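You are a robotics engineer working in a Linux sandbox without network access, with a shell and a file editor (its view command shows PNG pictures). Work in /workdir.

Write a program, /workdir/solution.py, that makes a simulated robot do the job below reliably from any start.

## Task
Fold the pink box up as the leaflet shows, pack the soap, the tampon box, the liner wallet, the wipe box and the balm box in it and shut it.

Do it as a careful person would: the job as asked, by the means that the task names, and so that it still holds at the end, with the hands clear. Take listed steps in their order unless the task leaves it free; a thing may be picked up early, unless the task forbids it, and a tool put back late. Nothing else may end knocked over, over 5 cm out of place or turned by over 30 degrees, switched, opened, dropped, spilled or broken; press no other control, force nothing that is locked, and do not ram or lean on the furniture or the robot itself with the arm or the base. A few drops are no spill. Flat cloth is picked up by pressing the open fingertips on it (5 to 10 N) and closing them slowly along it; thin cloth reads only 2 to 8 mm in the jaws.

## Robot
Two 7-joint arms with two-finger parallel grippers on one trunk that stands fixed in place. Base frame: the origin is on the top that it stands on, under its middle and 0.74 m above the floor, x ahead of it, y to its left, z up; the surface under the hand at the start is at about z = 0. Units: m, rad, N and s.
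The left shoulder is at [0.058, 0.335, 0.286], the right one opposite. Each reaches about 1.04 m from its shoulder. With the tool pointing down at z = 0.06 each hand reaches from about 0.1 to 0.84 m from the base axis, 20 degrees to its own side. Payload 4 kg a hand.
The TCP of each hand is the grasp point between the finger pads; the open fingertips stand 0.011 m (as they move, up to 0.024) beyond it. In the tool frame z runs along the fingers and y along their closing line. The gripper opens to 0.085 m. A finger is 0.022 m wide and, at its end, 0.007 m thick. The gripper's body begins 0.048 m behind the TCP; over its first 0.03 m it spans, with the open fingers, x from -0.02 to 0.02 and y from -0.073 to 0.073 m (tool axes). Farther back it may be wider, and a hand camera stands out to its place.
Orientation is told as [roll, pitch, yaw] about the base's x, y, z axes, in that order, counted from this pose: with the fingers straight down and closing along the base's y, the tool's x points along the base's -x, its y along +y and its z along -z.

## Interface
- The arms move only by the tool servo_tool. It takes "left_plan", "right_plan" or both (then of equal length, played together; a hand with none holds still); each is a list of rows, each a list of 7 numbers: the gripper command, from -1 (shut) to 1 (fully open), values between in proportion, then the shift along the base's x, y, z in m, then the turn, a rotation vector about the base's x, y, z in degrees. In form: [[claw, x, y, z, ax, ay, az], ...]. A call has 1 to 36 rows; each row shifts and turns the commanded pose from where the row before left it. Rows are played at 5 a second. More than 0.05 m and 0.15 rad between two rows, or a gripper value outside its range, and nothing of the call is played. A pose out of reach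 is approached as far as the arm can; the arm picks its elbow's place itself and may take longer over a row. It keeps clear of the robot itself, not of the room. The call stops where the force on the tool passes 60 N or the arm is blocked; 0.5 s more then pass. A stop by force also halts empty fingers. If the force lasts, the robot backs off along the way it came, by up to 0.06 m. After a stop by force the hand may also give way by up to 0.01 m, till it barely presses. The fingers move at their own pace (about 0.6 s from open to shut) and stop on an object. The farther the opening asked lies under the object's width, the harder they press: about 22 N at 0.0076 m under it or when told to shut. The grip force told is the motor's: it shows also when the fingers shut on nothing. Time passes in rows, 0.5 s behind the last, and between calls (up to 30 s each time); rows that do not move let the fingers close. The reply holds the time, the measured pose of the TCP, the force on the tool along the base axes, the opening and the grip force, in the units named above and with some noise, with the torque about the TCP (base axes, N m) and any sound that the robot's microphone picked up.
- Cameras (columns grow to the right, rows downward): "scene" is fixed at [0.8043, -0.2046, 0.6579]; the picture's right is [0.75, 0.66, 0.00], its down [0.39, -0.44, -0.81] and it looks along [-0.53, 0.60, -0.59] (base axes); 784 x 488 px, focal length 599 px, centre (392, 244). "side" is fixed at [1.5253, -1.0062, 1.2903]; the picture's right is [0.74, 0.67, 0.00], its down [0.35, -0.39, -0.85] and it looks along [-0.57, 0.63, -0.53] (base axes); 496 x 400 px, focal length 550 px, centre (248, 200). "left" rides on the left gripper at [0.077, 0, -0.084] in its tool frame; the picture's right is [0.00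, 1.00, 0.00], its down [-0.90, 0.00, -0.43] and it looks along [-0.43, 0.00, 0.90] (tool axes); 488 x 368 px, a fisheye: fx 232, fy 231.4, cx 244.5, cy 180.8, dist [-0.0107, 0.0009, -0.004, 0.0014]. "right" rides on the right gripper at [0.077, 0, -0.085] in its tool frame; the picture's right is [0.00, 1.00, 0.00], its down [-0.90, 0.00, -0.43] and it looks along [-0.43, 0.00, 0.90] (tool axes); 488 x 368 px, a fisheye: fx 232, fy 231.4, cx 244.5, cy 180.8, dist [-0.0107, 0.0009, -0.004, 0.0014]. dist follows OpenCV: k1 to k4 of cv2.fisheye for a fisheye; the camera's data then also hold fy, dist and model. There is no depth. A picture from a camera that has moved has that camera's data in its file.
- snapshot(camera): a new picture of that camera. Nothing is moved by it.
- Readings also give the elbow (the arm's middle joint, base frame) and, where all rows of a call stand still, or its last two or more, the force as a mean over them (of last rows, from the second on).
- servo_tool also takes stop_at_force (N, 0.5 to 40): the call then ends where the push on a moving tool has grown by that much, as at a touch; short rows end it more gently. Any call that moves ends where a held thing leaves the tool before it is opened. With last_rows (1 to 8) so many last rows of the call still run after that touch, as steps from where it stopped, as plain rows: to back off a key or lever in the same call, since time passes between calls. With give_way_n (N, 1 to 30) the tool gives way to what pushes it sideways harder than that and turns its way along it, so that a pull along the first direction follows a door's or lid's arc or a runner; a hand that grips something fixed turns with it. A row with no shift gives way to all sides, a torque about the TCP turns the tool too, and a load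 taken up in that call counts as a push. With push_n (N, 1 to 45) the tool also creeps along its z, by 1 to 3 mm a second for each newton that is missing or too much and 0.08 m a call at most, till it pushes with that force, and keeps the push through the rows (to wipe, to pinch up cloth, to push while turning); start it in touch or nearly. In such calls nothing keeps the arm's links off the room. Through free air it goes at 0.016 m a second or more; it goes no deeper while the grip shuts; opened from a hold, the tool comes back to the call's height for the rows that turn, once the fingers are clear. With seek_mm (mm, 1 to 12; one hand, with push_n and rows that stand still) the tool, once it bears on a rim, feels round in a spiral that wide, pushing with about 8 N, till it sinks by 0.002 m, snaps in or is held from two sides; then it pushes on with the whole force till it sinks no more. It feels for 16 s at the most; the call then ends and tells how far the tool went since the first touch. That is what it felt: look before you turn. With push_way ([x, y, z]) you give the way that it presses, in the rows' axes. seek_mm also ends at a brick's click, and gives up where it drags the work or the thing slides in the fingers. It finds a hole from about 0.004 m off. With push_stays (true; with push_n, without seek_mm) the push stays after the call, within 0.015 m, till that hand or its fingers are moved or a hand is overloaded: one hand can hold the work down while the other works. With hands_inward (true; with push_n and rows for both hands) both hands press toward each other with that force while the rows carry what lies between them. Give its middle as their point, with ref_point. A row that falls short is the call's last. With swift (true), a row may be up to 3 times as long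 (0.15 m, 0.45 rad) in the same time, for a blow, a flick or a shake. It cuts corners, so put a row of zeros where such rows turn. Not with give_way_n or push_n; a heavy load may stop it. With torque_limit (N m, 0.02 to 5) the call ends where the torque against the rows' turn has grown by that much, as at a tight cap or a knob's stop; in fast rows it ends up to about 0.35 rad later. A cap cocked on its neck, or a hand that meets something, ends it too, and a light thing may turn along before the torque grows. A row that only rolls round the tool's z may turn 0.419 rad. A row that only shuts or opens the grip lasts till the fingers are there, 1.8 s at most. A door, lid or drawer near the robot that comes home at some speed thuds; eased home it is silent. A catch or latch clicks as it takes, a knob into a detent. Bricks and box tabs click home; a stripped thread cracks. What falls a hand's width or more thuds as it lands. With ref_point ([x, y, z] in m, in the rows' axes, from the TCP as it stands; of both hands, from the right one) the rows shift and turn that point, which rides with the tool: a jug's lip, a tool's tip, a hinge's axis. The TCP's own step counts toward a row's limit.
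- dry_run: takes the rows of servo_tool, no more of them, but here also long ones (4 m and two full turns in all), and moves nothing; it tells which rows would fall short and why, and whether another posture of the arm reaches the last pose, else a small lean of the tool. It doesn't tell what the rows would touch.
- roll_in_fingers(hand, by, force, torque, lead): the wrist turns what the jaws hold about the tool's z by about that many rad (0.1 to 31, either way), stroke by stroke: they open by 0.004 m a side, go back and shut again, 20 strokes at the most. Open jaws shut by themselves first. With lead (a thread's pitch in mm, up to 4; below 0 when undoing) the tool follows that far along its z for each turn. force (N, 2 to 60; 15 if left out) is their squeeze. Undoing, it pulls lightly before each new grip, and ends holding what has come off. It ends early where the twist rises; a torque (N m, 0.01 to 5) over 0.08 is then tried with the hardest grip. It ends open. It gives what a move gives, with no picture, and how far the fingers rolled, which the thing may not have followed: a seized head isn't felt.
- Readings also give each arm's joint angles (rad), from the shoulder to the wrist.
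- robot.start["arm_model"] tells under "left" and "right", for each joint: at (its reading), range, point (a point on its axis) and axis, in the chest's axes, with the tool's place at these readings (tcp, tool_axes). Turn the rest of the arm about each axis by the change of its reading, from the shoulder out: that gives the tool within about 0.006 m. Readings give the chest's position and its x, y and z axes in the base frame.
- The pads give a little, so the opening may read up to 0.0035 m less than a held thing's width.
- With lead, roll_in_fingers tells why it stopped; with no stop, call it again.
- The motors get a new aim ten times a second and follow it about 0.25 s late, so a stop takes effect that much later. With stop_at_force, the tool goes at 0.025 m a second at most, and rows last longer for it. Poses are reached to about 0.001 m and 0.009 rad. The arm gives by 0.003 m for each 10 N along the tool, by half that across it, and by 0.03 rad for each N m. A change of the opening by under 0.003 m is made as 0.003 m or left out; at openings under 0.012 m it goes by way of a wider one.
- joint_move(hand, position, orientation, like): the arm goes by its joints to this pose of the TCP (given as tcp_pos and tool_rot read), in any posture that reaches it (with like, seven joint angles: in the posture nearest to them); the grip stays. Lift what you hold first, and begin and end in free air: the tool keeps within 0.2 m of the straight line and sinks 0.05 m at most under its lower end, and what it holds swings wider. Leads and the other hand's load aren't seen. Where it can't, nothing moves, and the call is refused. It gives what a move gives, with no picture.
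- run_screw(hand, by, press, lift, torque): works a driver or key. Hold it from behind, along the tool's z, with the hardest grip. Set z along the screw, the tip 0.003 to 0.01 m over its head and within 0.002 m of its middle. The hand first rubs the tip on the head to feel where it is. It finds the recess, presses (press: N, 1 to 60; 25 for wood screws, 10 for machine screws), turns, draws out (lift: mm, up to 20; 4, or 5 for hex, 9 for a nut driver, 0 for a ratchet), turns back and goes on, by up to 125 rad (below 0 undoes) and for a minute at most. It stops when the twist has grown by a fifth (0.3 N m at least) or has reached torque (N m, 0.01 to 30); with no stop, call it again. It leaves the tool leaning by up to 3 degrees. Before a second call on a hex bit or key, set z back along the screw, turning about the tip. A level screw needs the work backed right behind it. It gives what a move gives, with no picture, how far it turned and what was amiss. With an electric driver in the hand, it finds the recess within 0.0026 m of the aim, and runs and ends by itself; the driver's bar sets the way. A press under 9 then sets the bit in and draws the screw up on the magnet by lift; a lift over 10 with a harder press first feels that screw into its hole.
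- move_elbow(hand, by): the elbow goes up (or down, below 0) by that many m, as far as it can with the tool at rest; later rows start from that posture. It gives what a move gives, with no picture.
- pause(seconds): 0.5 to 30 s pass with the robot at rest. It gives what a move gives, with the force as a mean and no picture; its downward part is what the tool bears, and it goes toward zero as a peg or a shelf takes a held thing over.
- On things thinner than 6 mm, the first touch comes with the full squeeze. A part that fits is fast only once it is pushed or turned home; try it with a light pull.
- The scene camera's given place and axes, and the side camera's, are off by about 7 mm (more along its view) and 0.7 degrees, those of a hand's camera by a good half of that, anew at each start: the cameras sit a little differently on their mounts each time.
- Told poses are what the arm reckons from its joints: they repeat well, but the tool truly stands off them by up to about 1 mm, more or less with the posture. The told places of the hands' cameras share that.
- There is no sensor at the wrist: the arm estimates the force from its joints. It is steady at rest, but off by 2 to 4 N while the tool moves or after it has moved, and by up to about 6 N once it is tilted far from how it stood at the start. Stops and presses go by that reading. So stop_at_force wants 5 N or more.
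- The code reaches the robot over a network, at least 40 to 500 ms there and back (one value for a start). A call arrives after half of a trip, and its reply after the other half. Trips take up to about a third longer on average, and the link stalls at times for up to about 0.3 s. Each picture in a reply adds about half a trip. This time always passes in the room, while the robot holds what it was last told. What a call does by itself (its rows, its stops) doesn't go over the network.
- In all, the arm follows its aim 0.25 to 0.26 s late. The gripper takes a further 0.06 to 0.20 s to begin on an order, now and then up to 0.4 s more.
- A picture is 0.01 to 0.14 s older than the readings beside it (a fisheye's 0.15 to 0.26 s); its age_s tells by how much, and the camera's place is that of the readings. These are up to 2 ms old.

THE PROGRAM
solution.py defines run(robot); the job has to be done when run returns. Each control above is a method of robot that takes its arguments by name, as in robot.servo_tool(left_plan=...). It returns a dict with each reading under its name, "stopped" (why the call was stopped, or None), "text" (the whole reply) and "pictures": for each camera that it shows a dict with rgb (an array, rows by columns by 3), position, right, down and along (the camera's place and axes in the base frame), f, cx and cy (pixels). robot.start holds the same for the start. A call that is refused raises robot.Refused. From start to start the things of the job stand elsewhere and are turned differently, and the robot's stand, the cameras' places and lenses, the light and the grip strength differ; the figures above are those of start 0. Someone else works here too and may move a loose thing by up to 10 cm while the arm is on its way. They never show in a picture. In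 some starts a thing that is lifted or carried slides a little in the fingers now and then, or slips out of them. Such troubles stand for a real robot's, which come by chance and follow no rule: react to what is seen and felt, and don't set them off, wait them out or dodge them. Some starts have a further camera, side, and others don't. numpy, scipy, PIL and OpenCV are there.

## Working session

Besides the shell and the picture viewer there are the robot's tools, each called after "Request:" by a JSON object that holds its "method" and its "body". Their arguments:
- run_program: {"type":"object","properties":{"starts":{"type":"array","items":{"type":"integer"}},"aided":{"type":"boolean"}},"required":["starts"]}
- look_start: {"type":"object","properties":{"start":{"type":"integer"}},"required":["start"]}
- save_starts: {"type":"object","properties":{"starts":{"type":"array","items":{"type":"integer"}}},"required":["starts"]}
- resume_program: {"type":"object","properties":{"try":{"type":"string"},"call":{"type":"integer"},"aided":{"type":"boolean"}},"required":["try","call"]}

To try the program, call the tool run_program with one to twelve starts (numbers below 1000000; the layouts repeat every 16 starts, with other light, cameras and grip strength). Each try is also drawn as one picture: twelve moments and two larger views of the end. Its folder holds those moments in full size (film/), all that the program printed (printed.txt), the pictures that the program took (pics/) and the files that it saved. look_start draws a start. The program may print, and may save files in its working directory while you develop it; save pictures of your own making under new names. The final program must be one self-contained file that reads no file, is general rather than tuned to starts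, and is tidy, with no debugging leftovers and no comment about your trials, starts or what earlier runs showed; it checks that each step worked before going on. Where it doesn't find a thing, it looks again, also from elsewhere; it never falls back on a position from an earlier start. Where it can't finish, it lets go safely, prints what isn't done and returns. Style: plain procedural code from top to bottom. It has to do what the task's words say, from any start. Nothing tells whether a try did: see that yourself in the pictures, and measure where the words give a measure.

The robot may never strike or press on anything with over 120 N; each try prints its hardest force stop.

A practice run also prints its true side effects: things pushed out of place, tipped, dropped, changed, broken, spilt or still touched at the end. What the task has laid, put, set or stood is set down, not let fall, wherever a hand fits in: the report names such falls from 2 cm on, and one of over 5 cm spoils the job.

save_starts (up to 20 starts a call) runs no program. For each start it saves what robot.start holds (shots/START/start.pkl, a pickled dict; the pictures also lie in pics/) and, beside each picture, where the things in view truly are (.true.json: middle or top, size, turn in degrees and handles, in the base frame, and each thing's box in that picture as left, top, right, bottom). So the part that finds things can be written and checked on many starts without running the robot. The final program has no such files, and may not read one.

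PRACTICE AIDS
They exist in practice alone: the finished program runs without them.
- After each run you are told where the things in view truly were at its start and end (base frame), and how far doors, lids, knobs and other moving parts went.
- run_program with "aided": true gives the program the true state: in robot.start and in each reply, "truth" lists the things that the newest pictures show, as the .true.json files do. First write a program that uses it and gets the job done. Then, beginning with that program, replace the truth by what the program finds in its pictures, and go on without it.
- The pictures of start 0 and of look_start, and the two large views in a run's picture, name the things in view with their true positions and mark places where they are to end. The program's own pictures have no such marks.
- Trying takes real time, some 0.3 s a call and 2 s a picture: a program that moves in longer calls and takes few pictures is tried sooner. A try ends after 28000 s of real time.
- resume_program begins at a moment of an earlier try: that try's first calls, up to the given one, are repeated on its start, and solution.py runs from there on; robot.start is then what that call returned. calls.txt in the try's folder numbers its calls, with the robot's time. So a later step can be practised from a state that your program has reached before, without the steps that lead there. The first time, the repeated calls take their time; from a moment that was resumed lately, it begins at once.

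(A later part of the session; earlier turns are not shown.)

Request:
{"method": "run_program", "body": {"starts": [13,3,8,10,0,2,7,9], "aided": true}}

```text
start 13: the program ran to its end; ended at 520 s after 188 calls; force stops 0; side effects: none; picture: runs/034_start13/film.png
truly, at the start (base frame, m): pink box middle [0.272, 0.237, 0.002], turned 97.0 degrees; soap middle [0.284, -0.123, 0.011], turned -31.0 degrees; pink box inside top [0.271, 0.237, 0.003], turned 97.0 degrees; tampon box middle [0.273, -0.033, 0.013], turned -167.0 degrees; liner wallet middle [0.092, -0.063, 0.009], turned 180.0 degrees; wipe box middle [0.39, 0.465, 0.01], turned 22.0 degrees; balm box middle [0.226, 0.606, 0.011], turned 105.0 degrees; pink box left front ear middle [0.388, 0.117, 0.002], turned to -0.0 degrees (shut 90.0, open 0.0); pink box right front ear middle [0.353, 0.383, 0.002], turned to -0.0 degrees (shut 90.0, open 0.0); pink box left side middle [0.29, 0.104, 0.002], turned to 0.0 degrees (shut 90.0, open 0.0); pink box front wall middle [0.368, 0.249, 0.002], turned to -0.0 degrees (shut 90.0, open 0.0); pink box left back ear middle [0.194, 0.092, 0.002], turned to 0.0 degrees (shut 90.0, open 0.0); pink box wall top middle [0.394, 0.253, 0.002], turned to -0.0 degrees (shut 90.0, open 0.0); pink box inner wall middle [0.419, 0.256, 0.002], turned to 0.0 degrees (shut 90.0, open 0.0); pink box right side middle [0.255, 0.37, 0.002], turned to 0.0 degrees (shut 90.0, open 0.0); pink box back wall middle [0.176, 0.224, 0.002], turned to -0.0 degrees (shut 90.0, open 0.0)
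truly, at the end (base frame, m): pink box middle [0.371, -0.001, 0.002], turned 90.0 degrees; soap middle [0.398, -0.009, 0.014], turned -89.0 degrees; pink box inside top [0.369, -0.001, 0.003], turned 90.0 degrees; tampon box middle [0.388, -0.073, 0.016], turned 179.0 degrees; liner wallet middle [0.343, 0.044, 0.012], turned 89.0 degrees; wipe box middle [0.338, -0.028, 0.013], turned 90.0 degrees; balm box middle [0.396, 0.063, 0.014], turned 90.0 degrees; pink box lid flap middle [0.115, 0.0, 0.072], turned to 52.1 degrees (shut 90.0, open 0.0); pink box wall top middle [0.442, -0.001, 0.047], turned to 88.1 degrees (shut 90.0, open 0.0); pink box front wall middle [0.445, -0.001, 0.024], turned to 89.3 degrees (shut 90.0, open 0.0); pink box inner wall middle [0.438, -0.001, 0.025], turned to 90.9 degrees (shut 90.0, open 0.0); pink box right front ear middle [0.442, 0.082, 0.024], turned to 89.6 degrees (shut 90.0, open 0.0); pink box lid middle [0.187, 0.0, 0.034], turned to 2.1 degrees (shut 90.0, open 0.0); pink box left front ear middle [0.442, -0.084, 0.024], turned to 89.6 degrees (shut 90.0, open 0.0); pink box right lid wing middle [0.19, 0.105, 0.051], turned to 94.1 degrees (shut 90.0, open 0.0); pink box left lid wing middle [0.19, -0.106, 0.051], turned to 94.2 degrees (shut 90.0, open 0.0)
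truly, parts that move: pink box left front ear turns from 90 (shut) to 0 (open) degrees: -0 at the start, -14.9 to 118 on the way, 89.6 at the end; pink box right front ear turns from 90 (shut) to 0 (open) degrees: -0 at the start, -16.8 to 121.2 on the way, 89.6 at the end; pink box left side turns from 90 (shut) to 0 (open) degrees: 0 at the start, 0 to 143.1 on the way, 89.2 at the end; pink box front wall turns from 90 (shut) to 0 (open) degrees: -0 at the start, -0 to 89.9 on the way, 89.3 at the end; pink box left back ear turns from 90 (shut) to 0 (open) degrees: 0 at the start, -16.2 to 86 on the way, 85.5 at the end; pink box wall top turns from 90 (shut) to 0 (open) degrees: -0 at the start, -0 to 97.6 on the way, 88.1 at the end; pink box inner wall turns from 90 (shut) to 0 (open) degrees: 0 at the start, 0 to 108.7 on the way, 90.9 at the end; pink box right side turns from 90 (shut) to 0 (open) degrees: 0 at the start, 0 to 143.5 on the way, 89.2 at the end
Stopped: the lid does not stay shut.
Not done: shutting the lid.

start 3: the program ran to its end; ended at 498 s after 190 calls; force stops 0; side effects: none; picture: runs/034_start3/film.png
truly, at the start (base frame, m): pink box middle [0.398, 0.241, 0.002], turned 77.0 degrees; soap middle [0.132, 0.073, 0.011], turned 62.0 degrees; pink box inside top [0.397, 0.242, 0.003], turned 77.0 degrees; tampon box middle [0.23, -0.052, 0.013], turned -77.0 degrees; liner wallet middle [0.352, 0.028, 0.009], turned -122.0 degrees; wipe box middle [0.354, 0.472, 0.01], turned -126.0 degrees; balm box middle [0.443, 0.509, 0.011], turned -116.0 degrees; pink box left side middle [0.368, 0.11, 0.002], turned to 0.0 degrees (shut 90.0, open 0.0); pink box left front ear middle [0.465, 0.089, 0.002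], turned to -0.0 degrees (shut 90.0, open 0.0); pink box left back ear middle [0.275, 0.132, 0.002], turned to 0.0 degrees (shut 90.0, open 0.0); pink box front wall middle [0.493, 0.22, 0.002], turned to -0.0 degrees (shut 90.0, open 0.0); pink box wall top middle [0.518, 0.214, 0.002], turned to -0.0 degrees (shut 90.0, open 0.0); pink box left lid wing middle [0.184, 0.163, 0.002], turned to 0.0 degrees (shut 90.0, open 0.0); pink box back wall middle [0.304, 0.263, 0.002], turned to -0.0 degrees (shut 90.0, open 0.0); pink box inner wall middle [0.543, 0.208, 0.002], turned to -0.0 degrees (shut 90.0, open 0.0); pink box right back ear middle [0.334, 0.393, 0.002], turned to 0.0 degrees (shut 90.0, open 0.0)
truly, at the end (base frame, m): pink box middle [0.373, 0.004, 0.002], turned 90.0 degrees; soap middle [0.401, -0.006, 0.014], turned -90.0 degrees; pink box inside top [0.371, 0.004, 0.003], turned 90.0 degrees; tampon box middle [0.389, -0.067, 0.016], turned 179.0 degrees; liner wallet middle [0.343, 0.048, 0.012], turned 90.0 degrees; wipe box middle [0.336, -0.024, 0.013], turned -91.0 degrees; balm box middle [0.402, 0.068, 0.014], turned -91.0 degrees; pink box lid flap middle [0.117, 0.004, 0.072], turned to 51.9 degrees (shut 90.0, open 0.0); pink box wall top middle [0.444, 0.004, 0.047], turned to 87.8 degrees (shut 90.0, open 0.0); pink box front wall middle [0.447, 0.004, 0.024], turned to 89.3 degrees (shut 90.0, open 0.0); pink box inner wall middle [0.44, 0.004, 0.025], turned to 91.3 degrees (shut 90.0, open 0.0); pink box right front ear middle [0.444, 0.087, 0.024], turned to 89.6 degrees (shut 90.0, open 0.0); pink box lid middle [0.189, 0.004, 0.034], turned to 2.2 degrees (shut 90.0, open 0.0); pink box left front ear middle [0.444, -0.079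, 0.024], turned to 89.6 degrees (shut 90.0, open 0.0); pink box right lid wing middle [0.192, 0.11, 0.051], turned to 93.6 degrees (shut 90.0, open 0.0); pink box left lid wing middle [0.192, -0.102, 0.051], turned to 93.6 degrees (shut 90.0, open 0.0)
truly, parts that move: pink box left side turns from 90 (shut) to 0 (open) degrees: 0 at the start, 0 to 143.6 on the way, 89.2 at the end; pink box left front ear turns from 90 (shut) to 0 (open) degrees: -0 at the start, -17.1 to 122.7 on the way, 89.6 at the end; pink box left back ear turns from 90 (shut) to 0 (open) degrees: 0 at the start, -17.5 to 87.3 on the way, 86.8 at the end; pink box front wall turns from 90 (shut) to 0 (open) degrees: -0 at the start, -0 to 90.5 on the way, 89.3 at the end; pink box wall top turns from 90 (shut) to 0 (open) degrees: -0 at the start, -0 to 97.8 on the way, 87.8 at the end; pink box left lid wing turns from 90 (shut) to 0 (open) degrees: 0 at the start, 0 to 172 on the way, 93.6 at the end; pink box back wall turns from 90 (shut) to 0 (open) degrees: -0 at the start, -0.2 to 17 on the way, 15.3 at the end; pink box inner wall turns from 90 (shut) to 0 (open) degrees: -0 at the start, -0 to 109.1 on the way, 91.3 at the end
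Stopped: the lid does not stay shut.
Not done: shutting the lid.

start 8: the program ran to its end; ended at 504 s after 188 calls; force stops 1, the hardest at 60 N; side effects: none; picture: runs/034_start8/film.png
truly, at the start (base frame, m): pink box middle [0.306, 0.277, 0.002], turned 78.0 degrees; soap middle [0.212, -0.056, 0.011], turned 76.0 degrees; pink box inside top [0.304, 0.278, 0.003], turned 78.0 degrees; tampon box middle [0.393, 0.052, 0.013], turned -156.0 degrees; liner wallet middle [0.391, -0.059, 0.009], turned 68.0 degrees; wipe box middle [0.387, 0.478, 0.01], turned 179.0 degrees; balm box middle [0.204, 0.571, 0.011], turned 82.0 degrees; pink box right front ear middle [0.432, 0.387, 0.002], turned to -0.0 degrees (shut 90.0, open 0.0); pink box left front ear middle [0.374, 0.125, 0.002], turned to -0.0 degrees (shut 90.0, open 0.0); pink box right side middle [0.335, 0.408, 0.002], turned to 0.0 degrees (shut 90.0, open 0.0); pink box left side middle [0.277, 0.146, 0.002], turned to 0.0 degrees (shut 90.0, open 0.0); pink box right back ear middle [0.241, 0.429, 0.002], turned to 0.0 degrees (shut 90.0, open 0.0); pink box wall top middle [0.426, 0.251, 0.002], turned to -0.0 degrees (shut 90.0, open 0.0); pink box front wall middle [0.401, 0.257, 0.002], turned to -0.0 degrees (shut 90.0, open 0.0); pink box inner wall middle [0.451, 0.246, 0.002], turned to 0.0 degrees (shut 90.0, open 0.0); pink box left back ear middle [0.183, 0.167, 0.002], turned to 0.0 degrees (shut 90.0, open 0.0)
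truly, at the end (base frame, m): pink box middle [0.371, 0.001, 0.002], turned 90.0 degrees; soap middle [0.396, -0.01, 0.014], turned -88.0 degrees; pink box inside top [0.37, 0.001, 0.003], turned 90.0 degrees; tampon box middle [0.387, -0.071, 0.016], turned 180.0 degrees; liner wallet middle [0.34, 0.045, 0.012], turned -90.0 degrees; wipe box middle [0.335, -0.024, 0.013], turned -90.0 degrees; balm box middle [0.394, 0.064, 0.014], turned 90.0 degrees; pink box lid flap middle [0.115, 0.003, 0.071], turned to 52.0 degrees (shut 90.0, open 0.0); pink box wall top middle [0.442, 0.001, 0.047], turned to 87.9 degrees (shut 90.0, open 0.0); pink box front wall middle [0.446, 0.001, 0.024], turned to 89.3 degrees (shut 90.0, open 0.0); pink box inner wall middle [0.439, 0.001, 0.025], turned to 91.2 degrees (shut 90.0, open 0.0); pink box right front ear middle [0.443, 0.084, 0.024], turned to 89.6 degrees (shut 90.0, open 0.0); pink box lid middle [0.188, 0.002, 0.034], turned to 2.2 degrees (shut 90.0, open 0.0); pink box left front ear middle [0.442, -0.082, 0.024], turned to 89.6 degrees (shut 90.0, open 0.0); pink box right lid wing middle [0.19, 0.108, 0.051], turned to 94.0 degrees (shut 90.0, open 0.0); pink box left lid wing middle [0.19, -0.104, 0.051], turned to 94.1 degrees (shut 90.0, open 0.0)
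truly, parts that move: pink box right front ear turns from 90 (shut) to 0 (open) degrees: -0 at the start, -15 to 119.2 on the way, 89.6 at the end; pink box left front ear turns from 90 (shut) to 0 (open) degrees: -0 at the start, -16.5 to 126.2 on the way, 89.6 at the end; pink box right side turns from 90 (shut) to 0 (open) degrees: 0 at the start, 0 to 143.1 on the way, 89.2 at the end; pink box left side turns from 90 (shut) to 0 (open) degrees: 0 at the start, 0 to 143.4 on the way, 89.2 at the end; pink box right back ear turns from 90 (shut) to 0 (open) degrees: 0 at the start, -16.3 to 84.6 on the way, 84.1 at the end; pink box wall top turns from 90 (shut) to 0 (open) degrees: -0 at the start, -0 to 97.6 on the way, 87.9 at the end; pink box front wall turns from 90 (shut) to 0 (open) degrees: -0 at the start, -0 to 90.3 on the way, 89.3 at the end; pink box inner wall turns from 90 (shut) to 0 (open) degrees: 0 at the start, 0 to 109.1 on the way, 91.2 at the end
Stopped: the lid does not stay shut.
Not done: shutting the lid.

start 10: the program ran to its end; ended at 374 s after 146 calls; force stops 0; side effects: none; picture: runs/034_start10/film.png
truly, at the start (base frame, m): pink box middle [0.279, 0.144, 0.002], turned 93.0 degrees; soap middle [0.301, -0.105, 0.011], turned -23.0 degrees; pink box inside top [0.277, 0.144, 0.003], turned 93.0 degrees; tampon box middle [0.396, -0.187, 0.013], turned 35.0 degrees; liner wallet middle [0.187, -0.209, 0.009], turned 124.0 degrees; wipe box middle [0.153, 0.363, 0.01], turned 73.0 degrees; balm box middle [0.303, 0.392, 0.011], turned 139.0 degrees; pink box left front ear middle [0.386, 0.016, 0.002], turned to -0.0 degrees (shut 90.0, open 0.0); pink box left side middle [0.287, 0.01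, 0.002], turned to 0.0 degrees (shut 90.0, open 0.0); pink box right front ear middle [0.37, 0.284, 0.002], turned to -0.0 degrees (shut 90.0, open 0.0); pink box front wall middle [0.375, 0.15, 0.002], turned to -0.0 degrees (shut 90.0, open 0.0); pink box wall top middle [0.401, 0.151, 0.002], turned to -0.0 degrees (shut 90.0, open 0.0); pink box inner wall middle [0.427, 0.153, 0.002], turned to 0.0 degrees (shut 90.0, open 0.0); pink box left back ear middle [0.191, 0.005, 0.002], turned to 0.0 degrees (shut 90.0, open 0.0); pink box right side middle [0.271, 0.278, 0.002], turned to 0.0 degrees (shut 90.0, open 0.0); pink box back wall middle [0.182, 0.139, 0.002], turned to -0.0 degrees (shut 90.0, open 0.0)
truly, at the end (base frame, m): pink box middle [0.372, 0.002, 0.002], turned 90.0 degrees; soap middle [0.396, -0.007, 0.014], turned -91.0 degrees; pink box inside top [0.37, 0.002, 0.003], turned 90.0 degrees; tampon box middle [0.387, -0.067, 0.016], turned -1.0 degrees; liner wallet middle [0.341, 0.047, 0.012], turned 90.0 degrees; wipe box middle [0.153, 0.363, 0.01], turned 73.0 degrees; balm box middle [0.303, 0.392, 0.011], turned 139.0 degrees; pink box left side middle [0.371, -0.109, 0.024], turned to 89.2 degrees (shut 90.0, open 0.0); pink box right side middle [0.372, 0.114, 0.024], turned to 89.2 degrees (shut 90.0, open 0.0); pink box left back ear middle [0.299, -0.084, 0.024], turned to 85.5 degrees (shut 90.0, open 0.0); pink box right back ear middle [0.299, 0.089, 0.024], turned to 84.0 degrees (shut 90.0, open 0.0); pink box left front ear middle [0.442, -0.081, 0.024], turned to 89.6 degrees (shut 90.0, open 0.0); pink box right front ear middle [0.443, 0.085, 0.024], turned to 89.6 degrees (shut 90.0, open 0.0); pink box right lid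 wing middle [0.191, 0.109, 0.051], turned to 94.1 degrees (shut 90.0, open 0.0); pink box left lid wing middle [0.19, -0.103, 0.051], turned to 94.4 degrees (shut 90.0, open 0.0); pink box wall top middle [0.443, 0.002, 0.047], turned to 87.7 degrees (shut 90.0, open 0.0)
truly, parts that move: pink box left front ear turns from 90 (shut) to 0 (open) degrees: -0 at the start, -14.9 to 122.5 on the way, 89.6 at the end; pink box left side turns from 90 (shut) to 0 (open) degrees: 0 at the start, 0 to 143.1 on the way, 89.2 at the end; pink box right front ear turns from 90 (shut) to 0 (open) degrees: -0 at the start, -18.4 to 115.9 on the way, 89.6 at the end; pink box front wall turns from 90 (shut) to 0 (open) degrees: -0 at the start, -0 to 90.4 on the way, 89.3 at the end; pink box wall top turns from 90 (shut) to 0 (open) degrees: -0 at the start, -0 to 97.6 on the way, 87.7 at the end; pink box inner wall turns from 90 (shut) to 0 (open) degrees: 0 at the start, 0 to 109.8 on the way, 91.3 at the end; pink box left back ear turns from 90 (shut) to 0 (open) degrees: 0 at the start, -16.1 to 86 on the way, 85.5 at the end; pink box right side turns from 90 (shut) to 0 (open) degrees: 0 at the start, 0 to 144.1 on the way, 89.2 at the end
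Stopped: the wipe box is out of reach.
Not done: packing the things, shutting the lid.

start 0: the program ran to its end; ended at 561 s after 190 calls; force stops 0; side effects: none; picture: runs/034_start0/film.png
truly, at the start (base frame, m): pink box middle [0.3, 0.323, 0.002], turned 97.0 degrees; soap middle [0.37, 0.085, 0.011], turned 54.0 degrees; pink box inside top [0.298, 0.323, 0.003], turned 97.0 degrees; tampon box middle [0.174, 0.107, 0.013], turned 171.0 degrees; liner wallet middle [0.279, 0.047, 0.009], turned -72.0 degrees; wipe box middle [0.314, 0.567, 0.01], turned -108.0 degrees; balm box middle [0.22, 0.529, 0.011], turned 44.0 degrees; pink box right front ear middle [0.382, 0.469, 0.002], turned to -0.0 degrees (shut 90.0, open 0.0); pink box left side middle [0.316, 0.19, 0.002], turned to 0.0 degrees (shut 90.0, open 0.0); pink box left front ear middle [0.415, 0.203, 0.002], turned to -0.0 degrees (shut 90.0, open 0.0); pink box left back ear middle [0.221, 0.179, 0.002], turned to 0.0 degrees (shut 90.0, open 0.0); pink box right side middle [0.283, 0.457, 0.002], turned to 0.0 degrees (shut 90.0, open 0.0); pink box inner wall middle [0.447, 0.342, 0.002], turned to -0.0 degrees (shut 90.0, open 0.0); pink box wall top middle [0.421, 0.339, 0.002], turned to -0.0 degrees (shut 90.0, open 0.0); pink box left lid wing middle [0.126, 0.177, 0.002], turned to 0.0 degrees (shut 90.0, open 0.0); pink box front wall middle [0.396, 0.335, 0.002], turned to -0.0 degrees (shut 90.0, open 0.0)
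truly, at the end (base frame, m): pink box middle [0.372, 0.002, 0.002], turned 90.0 degrees; soap middle [0.396, -0.011, 0.014], turned -89.0 degrees; pink box inside top [0.37, 0.002, 0.003], turned 90.0 degrees; tampon box middle [0.388, -0.071, 0.016], turned 1.0 degrees; liner wallet middle [0.34, 0.045, 0.012], turned -90.0 degrees; wipe box middle [0.337, -0.026, 0.013], turned -89.0 degrees; balm box middle [0.395, 0.065, 0.014], turned 90.0 degrees; pink box lid flap middle [0.116, 0.001, 0.072], turned to 52.0 degrees (shut 90.0, open 0.0); pink box wall top middle [0.443, 0.002, 0.047], turned to 87.8 degrees (shut 90.0, open 0.0); pink box front wall middle [0.446, 0.002, 0.024], turned to 89.3 degrees (shut 90.0, open 0.0); pink box inner wall middle [0.439, 0.002, 0.025], turned to 91.2 degrees (shut 90.0, open 0.0); pink box right front ear middle [0.443, 0.085, 0.024], turned to 89.6 degrees (shut 90.0, open 0.0); pink box lid middle [0.189, 0.001, 0.034], turned to 2.0 degrees (shut 90.0, open 0.0); pink box left front ear middle [0.443, -0.081, 0.024], turned to 89.6 degrees (shut 90.0, open 0.0); pink box left lid wing middle [0.191, -0.104, 0.051], turned to 94.6 degrees (shut 90.0, open 0.0); pink box right lid wing middle [0.191, 0.107, 0.051], turned to 94.6 degrees (shut 90.0, open 0.0)
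truly, parts that move: pink box right front ear turns from 90 (shut) to 0 (open) degrees: -0 at the start, -16.6 to 120.9 on the way, 89.6 at the end; pink box left side turns from 90 (shut) to 0 (open) degrees: 0 at the start, 0 to 143.6 on the way, 89.2 at the end; pink box left front ear turns from 90 (shut) to 0 (open) degrees: -0 at the start, -17.2 to 123.7 on the way, 89.6 at the end; pink box left back ear turns from 90 (shut) to 0 (open) degrees: 0 at the start, -17.6 to 86 on the way, 85.5 at the end; pink box right side turns from 90 (shut) to 0 (open) degrees: 0 at the start, 0 to 143.4 on the way, 89.2 at the end; pink box inner wall turns from 90 (shut) to 0 (open) degrees: -0 at the start, -0 to 109.3 on the way, 91.2 at the end; pink box wall top turns from 90 (shut) to 0 (open) degrees: -0 at the start, -0 to 97.5 on the way, 87.8 at the end; pink box left lid wing turns from 90 (shut) to 0 (open) degrees: 0 at the start, 0 to 172 on the way, 94.6 at the end
Stopped: the lid does not stay shut.
Not done: shutting the lid.

start 2: the program ran to its end; ended at 573 s after 217 calls; force stops 1, the hardest at 60 N; side effects: none; picture: runs/034_start2/film.png
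truly, at the start (base frame, m): pink box middle [0.376, 0.301, 0.002], turned 91.0 degrees; soap middle [0.434, 0.073, 0.011], turned 146.0 degrees; pink box inside top [0.374, 0.301, 0.003], turned 91.0 degrees; tampon box middle [0.238, 0.025, 0.013], turned -13.0 degrees; liner wallet middle [0.432, -0.129, 0.009], turned 150.0 degrees; wipe box middle [0.382, 0.519, 0.01], turned -49.0 degrees; balm box middle [0.259, 0.562, 0.011], turned 162.0 degrees; pink box left front ear middle [0.478, 0.169, 0.002], turned to -0.0 degrees (shut 90.0, open 0.0); pink box left side middle [0.379, 0.166, 0.002], turned to 0.0 degrees (shut 90.0, open 0.0); pink box right side middle [0.373, 0.435, 0.002], turned to 0.0 degrees (shut 90.0, open 0.0); pink box right front ear middle [0.472, 0.437, 0.002], turned to -0.0 degrees (shut 90.0, open 0.0); pink box left back ear middle [0.283, 0.165, 0.002], turned to 0.0 degrees (shut 90.0, open 0.0); pink box front wall middle [0.473, 0.303, 0.002], turned to -0.0 degrees (shut 90.0, open 0.0); pink box wall top middle [0.499, 0.303, 0.002], turned to -0.0 degrees (shut 90.0, open 0.0); pink box right back ear middle [0.277, 0.432, 0.002], turned to 0.0 degrees (shut 90.0, open 0.0); pink box inner wall middle [0.524, 0.304, 0.002], turned to -0.0 degrees (shut 90.0, open 0.0)
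truly, at the end (base frame, m): pink box middle [0.372, 0.002, 0.002], turned 90.0 degrees; soap middle [0.396, -0.007, 0.014], turned 91.0 degrees; pink box inside top [0.37, 0.002, 0.003], turned 90.0 degrees; tampon box middle [0.387, -0.068, 0.016], turned 180.0 degrees; liner wallet middle [0.34, 0.048, 0.012], turned 90.0 degrees; wipe box middle [0.337, -0.028, 0.013], turned -90.0 degrees; balm box middle [0.395, 0.063, 0.014], turned 90.0 degrees; pink box lid flap middle [0.116, 0.002, 0.071], turned to 52.1 degrees (shut 90.0, open 0.0); pink box wall top middle [0.443, 0.002, 0.047], turned to 87.9 degrees (shut 90.0, open 0.0); pink box front wall middle [0.446, 0.002, 0.024], turned to 89.3 degrees (shut 90.0, open 0.0); pink box inner wall middle [0.439, 0.002, 0.025], turned to 91.2 degrees (shut 90.0, open 0.0); pink box right front ear middle [0.443, 0.085, 0.024], turned to 89.6 degrees (shut 90.0, open 0.0); pink box lid middle [0.188, 0.002, 0.034], turned to 2.0 degrees (shut 90.0, open 0.0); pink box left front ear middle [0.443, -0.081, 0.024], turned to 89.6 degrees (shut 90.0, open 0.0); pink box left lid wing middle [0.191, -0.104, 0.051], turned to 94.1 degrees (shut 90.0, open 0.0); pink box right lid wing middle [0.191, 0.108, 0.051], turned to 94.1 degrees (shut 90.0, open 0.0)
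truly, parts that move: pink box left front ear turns from 90 (shut) to 0 (open) degrees: -0 at the start, -20.7 to 125.8 on the way, 89.6 at the end; pink box left side turns from 90 (shut) to 0 (open) degrees: 0 at the start, 0 to 145 on the way, 89.2 at the end; pink box right side turns from 90 (shut) to 0 (open) degrees: 0 at the start, 0 to 142.9 on the way, 89.2 at the end; pink box right front ear turns from 90 (shut) to 0 (open) degrees: -0 at the start, -14.6 to 121.9 on the way, 89.6 at the end; pink box left back ear turns from 90 (shut) to 0 (open) degrees: 0 at the start, -21.1 to 87.1 on the way, 86.6 at the end; pink box front wall turns from 90 (shut) to 0 (open) degrees: -0 at the start, -0 to 89.9 on the way, 89.3 at the end; pink box wall top turns from 90 (shut) to 0 (open) degrees: -0 at the start, -0 to 97.4 on the way, 87.9 at the end; pink box right back ear turns from 90 (shut) to 0 (open) degrees: 0 at the start, -14.9 to 84.1 on the way, 83.7 at the end
Stopped: the lid does not stay shut.
Not done: shutting the lid.

start 7: the program ran to its end; ended at 523 s after 189 calls; force stops 0; side effects: none; picture: runs/034_start7/film.png
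truly, at the start (base frame, m): pink box middle [0.326, 0.326, 0.002], turned 91.0 degrees; soap middle [0.412, 0.06, 0.011], turned -134.0 degrees; pink box inside top [0.325, 0.326, 0.003], turned 91.0 degrees; tampon box middle [0.2, 0.099, 0.013], turned 107.0 degrees; liner wallet middle [0.372, -0.039, 0.009], turned -17.0 degrees; wipe box middle [0.407, 0.584, 0.01], turned -63.0 degrees; balm box middle [0.173, 0.588, 0.011], turned 68.0 degrees; pink box right front ear middle [0.424, 0.461, 0.002], turned to -0.0 degrees (shut 90.0, open 0.0); pink box left side middle [0.328, 0.192, 0.002], turned to 0.0 degrees (shut 90.0, open 0.0); pink box left front ear middle [0.427, 0.193, 0.002], turned to -0.0 degrees (shut 90.0, open 0.0); pink box right side middle [0.325, 0.46, 0.002], turned to 0.0 degrees (shut 90.0, open 0.0); pink box left back ear middle [0.232, 0.191, 0.002], turned to 0.0 degrees (shut 90.0, open 0.0); pink box right back ear middle [0.229, 0.459, 0.002], turned to 0.0 degrees (shut 90.0, open 0.0); pink box wall top middle [0.449, 0.327, 0.002], turned to -0.0 degrees (shut 90.0, open 0.0); pink box front wall middle [0.423, 0.327, 0.002], turned to -0.0 degrees (shut 90.0, open 0.0); pink box inner wall middle [0.474, 0.327, 0.002], turned to 0.0 degrees (shut 90.0, open 0.0)
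truly, at the end (base frame, m): pink box middle [0.371, 0.001, 0.002], turned 90.0 degrees; soap middle [0.397, -0.009, 0.014], turned 91.0 degrees; pink box inside top [0.37, 0.001, 0.003], turned 90.0 degrees; tampon box middle [0.388, -0.071, 0.016], turned -1.0 degrees; liner wallet middle [0.342, 0.046, 0.012], turned -90.0 degrees; wipe box middle [0.338, -0.027, 0.013], turned -91.0 degrees; balm box middle [0.397, 0.064, 0.014], turned 90.0 degrees; pink box lid flap middle [0.116, 0.002, 0.072], turned to 52.0 degrees (shut 90.0, open 0.0); pink box wall top middle [0.442, 0.001, 0.047], turned to 88.0 degrees (shut 90.0, open 0.0); pink box front wall middle [0.446, 0.001, 0.024], turned to 89.3 degrees (shut 90.0, open 0.0); pink box inner wall middle [0.439, 0.001, 0.025], turned to 91.1 degrees (shut 90.0, open 0.0); pink box right front ear middle [0.443, 0.084, 0.024], turned to 89.6 degrees (shut 90.0, open 0.0); pink box lid middle [0.188, 0.002, 0.034], turned to 2.1 degrees (shut 90.0, open 0.0); pink box left front ear middle [0.442, -0.082, 0.024], turned to 89.6 degrees (shut 90.0, open 0.0); pink box right lid wing middle [0.191, 0.107, 0.051], turned to 94.1 degrees (shut 90.0, open 0.0); pink box left lid wing middle [0.19, -0.104, 0.051], turned to 94.1 degrees (shut 90.0, open 0.0)
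truly, parts that move: pink box right front ear turns from 90 (shut) to 0 (open) degrees: -0 at the start, -15 to 115.3 on the way, 89.6 at the end; pink box left side turns from 90 (shut) to 0 (open) degrees: 0 at the start, 0 to 144.8 on the way, 89.2 at the end; pink box left front ear turns from 90 (shut) to 0 (open) degrees: -0 at the start, -20.2 to 116.2 on the way, 89.6 at the end; pink box right side turns from 90 (shut) to 0 (open) degrees: 0 at the start, 0 to 143.1 on the way, 89.2 at the end; pink box left back ear turns from 90 (shut) to 0 (open) degrees: 0 at the start, -20.6 to 86.2 on the way, 85.7 at the end; pink box right back ear turns from 90 (shut) to 0 (open) degrees: 0 at the start, -16.3 to 85.3 on the way, 84.8 at the end; pink box wall top turns from 90 (shut) to 0 (open) degrees: -0 at the start, -0 to 97.5 on the way, 88 at the end; pink box front wall turns from 90 (shut) to 0 (open) degrees: -0 at the start, -0 to 89.9 on the way, 89.3 at the end
Stopped: the lid does not stay shut.
Not done: shutting the lid.

start 9: the program ran to its end; ended at 501 s after 190 calls; force stops 0; side effects: none; picture: runs/034_start9/film.png
truly, at the start (base frame, m): pink box middle [0.316, 0.311, 0.002], turned 90.0 degrees; soap middle [0.42, 0.067, 0.011], turned -83.0 degrees; pink box inside top [0.315, 0.311, 0.003], turned 90.0 degrees; tampon box middle [0.315, -0.046, 0.013], turned -27.0 degrees; liner wallet middle [0.254, -0.179, 0.009], turned -20.0 degrees; wipe box middle [0.26, 0.591, 0.01], turned -78.0 degrees; balm box middle [0.429, 0.555, 0.011], turned 118.0 degrees; pink box right front ear middle [0.416, 0.444, 0.002], turned to -0.0 degrees (shut 90.0, open 0.0); pink box right side middle [0.317,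 0.445, 0.002], turned to 0.0 degrees (shut 90.0, open 0.0); pink box left front ear middle [0.415, 0.176, 0.002], turned to -0.0 degrees (shut 90.0, open 0.0); pink box left side middle [0.315, 0.177, 0.002], turned to 0.0 degrees (shut 90.0, open 0.0); pink box wall top middle [0.439, 0.31, 0.002], turned to -0.0 degrees (shut 90.0, open 0.0); pink box front wall middle [0.413, 0.31, 0.002], turned to -0.0 degrees (shut 90.0, open 0.0); pink box inner wall middle [0.464, 0.31, 0.002], turned to 0.0 degrees (shut 90.0, open 0.0); pink box left back ear middle [0.219, 0.177, 0.002], turned to 0.0 degrees (shut 90.0, open 0.0); pink box right back ear middle [0.221, 0.445, 0.002], turned to 0.0 degrees (shut 90.0, open 0.0)
truly, at the end (base frame, m): pink box middle [0.371, 0.001, 0.002], turned 90.0 degrees; soap middle [0.399, -0.009, 0.014], turned -87.0 degrees; pink box inside top [0.369, 0.001, 0.003], turned 90.0 degrees; tampon box middle [0.389, -0.07, 0.016], turned -180.0 degrees; liner wallet middle [0.341, 0.045, 0.012], turned -90.0 degrees; wipe box middle [0.339, -0.026, 0.013], turned -91.0 degrees; balm box middle [0.395, 0.064, 0.014], turned 90.0 degrees; pink box lid flap middle [0.116, 0.001, 0.073], turned to 52.2 degrees (shut 90.0, open 0.0); pink box wall top middle [0.442, 0.001, 0.047], turned to 87.7 degrees (shut 90.0, open 0.0); pink box front wall middle [0.445, 0.001, 0.024], turned to 89.3 degrees (shut 90.0, open 0.0); pink box inner wall middle [0.438, 0.001, 0.025], turned to 91.4 degrees (shut 90.0, open 0.0); pink box right front ear middle [0.442, 0.084, 0.024], turned to 89.6 degrees (shut 90.0, open 0.0); pink box lid middle [0.187, 0.001, 0.035], turned to 2.0 degrees (shut 90.0, open 0.0); pink box left front ear middle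 [0.441, -0.083, 0.024], turned to 89.6 degrees (shut 90.0, open 0.0); pink box right lid wing middle [0.19, 0.107, 0.052], turned to 93.7 degrees (shut 90.0, open 0.0); pink box left lid wing middle [0.19, -0.105, 0.052], turned to 93.8 degrees (shut 90.0, open 0.0)
truly, parts that move: pink box right front ear turns from 90 (shut) to 0 (open) degrees: -0 at the start, -17.4 to 121 on the way, 89.6 at the end; pink box right side turns from 90 (shut) to 0 (open) degrees: 0 at the start, 0 to 143.7 on the way, 89.2 at the end; pink box left front ear turns from 90 (shut) to 0 (open) degrees: -0 at the start, -14.3 to 121.6 on the way, 89.6 at the end; pink box left side turns from 90 (shut) to 0 (open) degrees: 0 at the start, 0 to 142.8 on the way, 89.2 at the end; pink box wall top turns from 90 (shut) to 0 (open) degrees: -0 at the start, -0 to 97.8 on the way, 87.7 at the end; pink box front wall turns from 90 (shut) to 0 (open) degrees: -0 at the start, -0 to 90.4 on the way, 89.3 at the end; pink box inner wall turns from 90 (shut) to 0 (open) degrees: 0 at the start, 0 to 109.1 on the way, 91.4 at the end; pink box left back ear turns from 90 (shut) to 0 (open) degrees: 0 at the start, -14.6 to 86.5 on the way, 86.1 at the end
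Stopped: the lid does not stay shut.
Not done: shutting the lid.
```

```bash
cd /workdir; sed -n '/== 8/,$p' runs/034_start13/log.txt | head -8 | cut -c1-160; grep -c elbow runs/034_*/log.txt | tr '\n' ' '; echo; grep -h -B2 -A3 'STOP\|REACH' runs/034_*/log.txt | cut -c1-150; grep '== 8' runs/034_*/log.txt
```

```text
== 8 shut_lid call 144 t 377 cpu 16
  REACH right hand out of re  row 17 (row 17: joint 4 at its end (1 is at the shoulder); short by 0.021 m and 0.122 rad)
  elbow r +56
  REACH right hand out of re  row 17 (row 17: joint 4 at its end (1 is at the shoulder); short by 0.021 m and 0.122 rad)
  elbow r +26
  REACH right hand out of re  row 17 (row 17: joint 4 at its end (1 is at the shoulder); short by 0.022 m and 0.122 rad)
  elbow r +56
  REACH right hand out of re  row 16 (row 16: joint 4 at its end (1 is at the shoulder); short by 0.016 m and 0.087 rad)
runs/034_start0/log.txt:7 runs/034_start10/log.txt:2 runs/034_start13/log.txt:7 runs/034_start2/log.txt:6 runs/034_start3/log.txt:9 runs/034_start7/log.txt:8 runs/034_start8/log.txt:3 runs/034_start9/log.txt:9 
[70|214] roll_front L(64 36 4|2 6 31|w0) R(-50 -33 3|-2 5 11|w0)
[71|219] pinch_front L(58 -72 8|-1 1 3|w23) R(-60 -20 70|-1 1 -1|w0) box(-2 -7 y-0.3) WT=88 IW=74
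  STOP stopped in row 22 (left hand): the held thing left the tool; the commanded pose is now the measured one
[72|224] pinch_front L(58 -71 6|-1 -2 -1|w9) R(-58 -71 7|-1 2 2|w9) LS=88 RS=88 WT=71 IW=109
[73|225] pinch_front L(58 -70 6|-1 -2 -2|w9) R(-58 -71 8|0 1 3|w9)
  heard click, click
--
== 8 shut_lid call 146 t 418 cpu 15
[147|422] lid_rise box(3 1 y-1.0)
  REACH right hand out of re  row 17 (row 17: joint 4 at its end (1 is at the shoulder); short by 0.022 m and 0.122 rad)
  elbow r +56
  REACH right hand out of re  row 17 (row 17: joint 4 at its end (1 is at the shoulder); short by 0.022 m and 0.122 rad)
  elbow r +25
  REACH right hand out of re  row 16 (row 16: joint 4 at its end (1 is at the shoulder); short by 0.009 m and 0.052 rad)
  elbow r +37
  REACH right hand out of re  row 16 (row 16: joint 4 at its end (1 is at the shoulder); short by 0.016 m and 0.087 rad)
  REACH right hand out of re  row 16 (row 16: joint 4 at its end (1 is at the shoulder); short by 0.015 m and 0.087 rad)
  REACH right hand out of re  row 16 (row 16: joint 4 at its end (1 is at the shoulder); short by 0.01 m and 0.052 rad)
  elbow r +27
  REACH right hand out of re  row 17 (row 17: joint 4 at its end (1 is at the shoulder); short by 0.021 m and 0.122 rad)
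  elbow r +26
  REACH right hand out of re  row 16 (row 16: joint 4 at its end (1 is at the shoulder); short by 0.009 m and 0.052 rad)
  elbow r +36
  REACH right hand out of re  row 16 (row 16: joint 4 at its end (1 is at the shoulder); short by 0.016 m and 0.087 rad)
FAIL RuntimeError('the lid does not stay shut')
[189|559] let_go L(15 -90 66|2 0 -1|w0)
--
  pack balm: (399 64 90) h22 m0.97 err(3 1 -0) z14
== 8 shut_lid call 144 t 377 cpu 16
  REACH right hand out of re  row 17 (row 17: joint 4 at its end (1 is at the shoulder); short by 0.021 m and 0.122 rad)
  elbow r +56
  REACH right hand out of re  row 17 (row 17: joint 4 at its end (1 is at the shoulder); short by 0.021 m and 0.122 rad)
  elbow r +26
  REACH right hand out of re  row 17 (row 17: joint 4 at its end (1 is at the shoulder); short by 0.022 m and 0.122 rad)
  elbow r +56
  REACH right hand out of re  row 16 (row 16: joint 4 at its end (1 is at the shoulder); short by 0.016 m and 0.087 rad)
  REACH right hand out of re  row 17 (row 17: joint 4 at its end (1 is at the shoulder); short by 0.021 m and 0.122 rad)
  elbow r +25
  REACH right hand out of re  row 16 (row 16: joint 4 at its end (1 is at the shoulder); short by 0.013 m and 0.07 rad)
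  REACH right hand out of re  row 16 (row 16: joint 4 at its end (1 is at the shoulder); short by 0.007 m and 0.035 rad)
  elbow r +25
  REACH right hand out of re  row 16 (row 16: joint 4 at its end (1 is at the shoulder); short by 0.007 m and 0.035 rad)
  elbow r +56
  REACH right hand out of re  row 17 (row 17: joint 4 at its end (1 is at the shoulder); short by 0.021 m and 0.122 rad)
FAIL RuntimeError('the lid does not stay shut')
[187|518] let_go L(15 -90 64|1 -1 -2|w0)
--
[36|70] press L(24 0 5|-1 1 21|w0) R(-174 0 8|0 2 1|w0)
[37|72] press L(24 0 5|-1 2 29|w0) R(-174 0 8|0 2 1|w0)
  STOP stopped in row 10 (left hand): the force on the tool passed its limit at 60 N (the readings are from after the
[38|74] fold_side L(25 0 5|0 -1 1|w0) R(-162 -1 19|0 2 1|w0) box(4 -3 y0.1) LS=4
[39|77] look box(4 -3 y0.1)
  see True m0.98 (376 308 91.4) LS~7 box(-2 -1 y-0.1)
--
  pack balm: (395 61 90) h22 m0.94 err(0 -2 0) z14
== 8 shut_lid call 174 t 436 cpu 22
  REACH right hand out of re  row 17 (row 17: joint 4 at its end (1 is at the shoulder); short by 0.021 m and 0.122 rad)
  elbow r +56
  REACH right hand out of re  row 16 (row 16: joint 4 at its end (1 is at the shoulder); short by 0.016 m and 0.087 rad)
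  REACH right hand out of re  row 17 (row 17: joint 4 at its end (1 is at the shoulder); short by 0.021 m and 0.122 rad)
  elbow r +24
  REACH right hand out of re  row 16 (row 16: joint 4 at its end (1 is at the shoulder); short by 0.012 m and 0.07 rad)
  elbow r +35
  REACH right hand out of re  row 17 (row 17: joint 4 at its end (1 is at the shoulder); short by 0.022 m and 0.122 rad)
  elbow r +24
  REACH right hand out of re  row 17 (row 17: joint 4 at its end (1 is at the shoulder); short by 0.021 m and 0.122 rad)
  elbow r +56
  REACH right hand out of re  row 16 (row 16: joint 4 at its end (1 is at the shoulder); short by 0.016 m and 0.087 rad)
  REACH right hand out of re  row 16 (row 16: joint 4 at its end (1 is at the shoulder); short by 0.015 m and 0.087 rad)
  REACH right hand out of re  row 17 (row 17: joint 4 at its end (1 is at the shoulder); short by 0.021 m and 0.122 rad)
FAIL RuntimeError('the lid does not stay shut')
[216|571] let_go L(15 -90 65|0 -3 2|w0)
--
== 8 shut_lid call 144 t 355 cpu 17
[145|358] lid_rise box(2 4 y0.3)
  REACH right hand out of re  row 17 (row 17: joint 4 at its end (1 is at the shoulder); short by 0.012 m and 0.052 rad)
  elbow r +58
  REACH right hand out of re  row 17 (row 17: joint 4 at its end (1 is at the shoulder); short by 0.011 m and 0.052 rad)
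  elbow r +24
  REACH right hand out of re  row 17 (row 17: joint 4 at its end (1 is at the shoulder); short by 0.019 m and 0.105 rad)
  elbow r +58
  REACH right hand out of re  row 17 (row 17: joint 4 at its end (1 is at the shoulder); short by 0.011 m and 0.052 rad)
  elbow r +24
  REACH right hand out of re  row 17 (row 17: joint 4 at its end (1 is at the shoulder); short by 0.018 m and 0.105 rad)
  elbow r +57
  REACH right hand out of re  row 17 (row 17: joint 4 at its end (1 is at the shoulder); short by 0.018 m and 0.105 rad)
  elbow r +24
  REACH right hand out of re  row 17 (row 17: joint 4 at its end (1 is at the shoulder); short by 0.018 m and 0.105 rad)
  elbow r +57
  REACH right hand out of re  row 17 (row 17: joint 4 at its end (1 is at the shoulder); short by 0.018 m and 0.105 rad)
  elbow r +27
  REACH right hand out of re  row 17 (row 17: joint 4 at its end (1 is at the shoulder); short by 0.018 m and 0.105 rad)
FAIL RuntimeError('the lid does not stay shut')
[189|496] let_go L(15 -90 65|0 2 0|w0)
--
  clear_work_area tamp: (315 -252 91) h26 m0.95 err(0 -2 1) z13
== 2 fold_sides call 33 t 62 cpu 6
  REACH right hand out of re  row 23 (row 23: joint 4 at its end (1 is at the shoulder); short by 0.008 m and 0.0 rad)
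  see True m0.97 (327 325 90.3)  box(1 1 y0.2)
[36|72] press L(25 0 4|0 0 23|w0) R(-174 0 8|1 1 -2|w0)
[37|73] press L(25 0 4|0 1 30|w0) R(-174 0 8|1 1 -2|w0)
[38|81] fold_side LS=66
  REACH right hand out of re  row 7 (row 7: joint 4 at its end (1 is at the shoulder); short by 0.008 m and 0.0 rad)
  see True m0.97 (327 326 90.5) LS~65 box(0 0 y0.3)
[41|90] bring_box R(-117 20 15|-1 -1 -2|w3)
[42|94] bring_box R(-118 21 15|-1 -1 -2|w3)
--
== 8 shut_lid call 145 t 381 cpu 15
[146|386] lid_rise box(1 3 y-0.3)
  REACH right hand out of re  row 17 (row 17: joint 4 at its end (1 is at the shoulder); short by 0.021 m and 0.122 rad)
  elbow r +57
  REACH right hand out of re  row 17 (row 17: joint 4 at its end (1 is at the shoulder); short by 0.021 m and 0.122 rad)
  elbow r +25
  REACH right hand out of re  row 17 (row 17: joint 4 at its end (1 is at the shoulder); short by 0.021 m and 0.122 rad)
  elbow r +57
  REACH right hand out of re  row 17 (row 17: joint 4 at its end (1 is at the shoulder); short by 0.021 m and 0.122 rad)
  elbow r +24
  REACH right hand out of re  row 16 (row 16: joint 4 at its end (1 is at the shoulder); short by 0.01 m and 0.052 rad)
  REACH right hand out of re  row 17 (row 17: joint 4 at its end (1 is at the shoulder); short by 0.021 m and 0.122 rad)
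  elbow r +57
  REACH right hand out of re  row 16 (row 16: joint 4 at its end (1 is at the shoulder); short by 0.016 m and 0.087 rad)
  REACH right hand out of re  row 17 (row 17: joint 4 at its end (1 is at the shoulder); short by 0.021 m and 0.122 rad)
  elbow r +24
  REACH right hand out of re  row 17 (row 17: joint 4 at its end (1 is at the shoulder); short by 0.021 m and 0.122 rad)
FAIL RuntimeError('the lid does not stay shut')
[188|520] let_go L(16 -90 65|-1 0 1|w0)
--
  see True m0.96 (304 280 77.8)  box(-3 -3 y-0.1)
[38|79] press L(24 0 4|-1 3 24|w0) R(-174 0 8|-1 1 1|w0) box(-3 -3 y-0.1)
  STOP stopped in row 6 (left hand): the force on the tool passed its limit at 60 N (the readings are from after the 
[39|80] fold_side L(26 0 5|-2 0 2|w0) R(-167 -1 0|0 -2 1|w0) box(3 -4 y-0.5)
[40|84] look box(3 -4 y-0.4)
  see True m0.96 (306 285 77.5) LS~2 box(-2 -2 y-0.1)
--
  pack balm: (392 63 90) h22 m0.93 err(-2 -1 -0) z14
== 8 shut_lid call 149 t 389 cpu 17
  REACH right hand out of re  row 16 (row 16: joint 4 at its end (1 is at the shoulder); short by 0.015 m and 0.087 rad)
  REACH right hand out of re  row 16 (row 16: joint 4 at its end (1 is at the shoulder); short by 0.011 m and 0.052 rad)
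  elbow r +56
  REACH right hand out of re  row 16 (row 16: joint 4 at its end (1 is at the shoulder); short by 0.016 m and 0.087 rad)
  REACH right hand out of re  row 16 (row 16: joint 4 at its end (1 is at the shoulder); short by 0.015 m and 0.087 rad)
  REACH right hand out of re  row 16 (row 16: joint 4 at its end (1 is at the shoulder); short by 0.016 m and 0.087 rad)
  REACH right hand out of re  row 16 (row 16: joint 4 at its end (1 is at the shoulder); short by 0.016 m and 0.087 rad)
  REACH right hand out of re  row 16 (row 16: joint 4 at its end (1 is at the shoulder); short by 0.016 m and 0.087 rad)
  REACH right hand out of re  row 16 (row 16: joint 4 at its end (1 is at the shoulder); short by 0.015 m and 0.087 rad)
  REACH right hand out of re  row 16 (row 16: joint 4 at its end (1 is at the shoulder); short by 0.016 m and 0.087 rad)
FAIL RuntimeError('the lid does not stay shut')
[187|502] let_go L(15 -90 65|0 1 -1|w0)
--
  pack balm: (397 63 90) h22 m0.95 err(2 -1 0) z14
== 8 shut_lid call 146 t 369 cpu 16
  REACH right hand out of re  row 16 (row 16: joint 4 at its end (1 is at the shoulder); short by 0.015 m and 0.087 rad)
  REACH right hand out of re  row 16 (row 16: joint 4 at its end (1 is at the shoulder); short by 0.007 m and 0.035 rad)
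  elbow r +58
  REACH right hand out of re  row 17 (row 17: joint 4 at its end (1 is at the shoulder); short by 0.021 m and 0.122 rad)
  elbow r +26
  REACH right hand out of re  row 16 (row 16: joint 4 at its end (1 is at the shoulder); short by 0.007 m and 0.035 rad)
  elbow r +54
  REACH right hand out of re  row 17 (row 17: joint 4 at its end (1 is at the shoulder); short by 0.021 m and 0.122 rad)
  elbow r +26
  REACH right hand out of re  row 16 (row 16: joint 4 at its end (1 is at the shoulder); short by 0.007 m and 0.035 rad)
  elbow r +56
  REACH right hand out of re  row 17 (row 17: joint 4 at its end (1 is at the shoulder); short by 0.021 m and 0.122 rad)
  elbow r +25
  REACH right hand out of re  row 16 (row 16: joint 4 at its end (1 is at the shoulder); short by 0.01 m and 0.052 rad)
  REACH right hand out of re  row 16 (row 16: joint 4 at its end (1 is at the shoulder); short by 0.007 m and 0.035 rad)
FAIL RuntimeError('the lid does not stay shut')
[189|499] let_go L(15 -90 65|-1 -1 -1|w0)
runs/034_start0/log.txt:== 8 shut_lid call 146 t 418 cpu 15
runs/034_start13/log.txt:== 8 shut_lid call 144 t 377 cpu 16
runs/034_start2/log.txt:== 8 shut_lid call 174 t 436 cpu 22
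runs/034_start3/log.txt:== 8 shut_lid call 144 t 355 cpu 17
runs/034_start7/log.txt:== 8 shut_lid call 145 t 381 cpu 15
runs/034_start8/log.txt:== 8 shut_lid call 149 t 389 cpu 17
runs/034_start9/log.txt:== 8 shut_lid call 146 t 369 cpu 16
```

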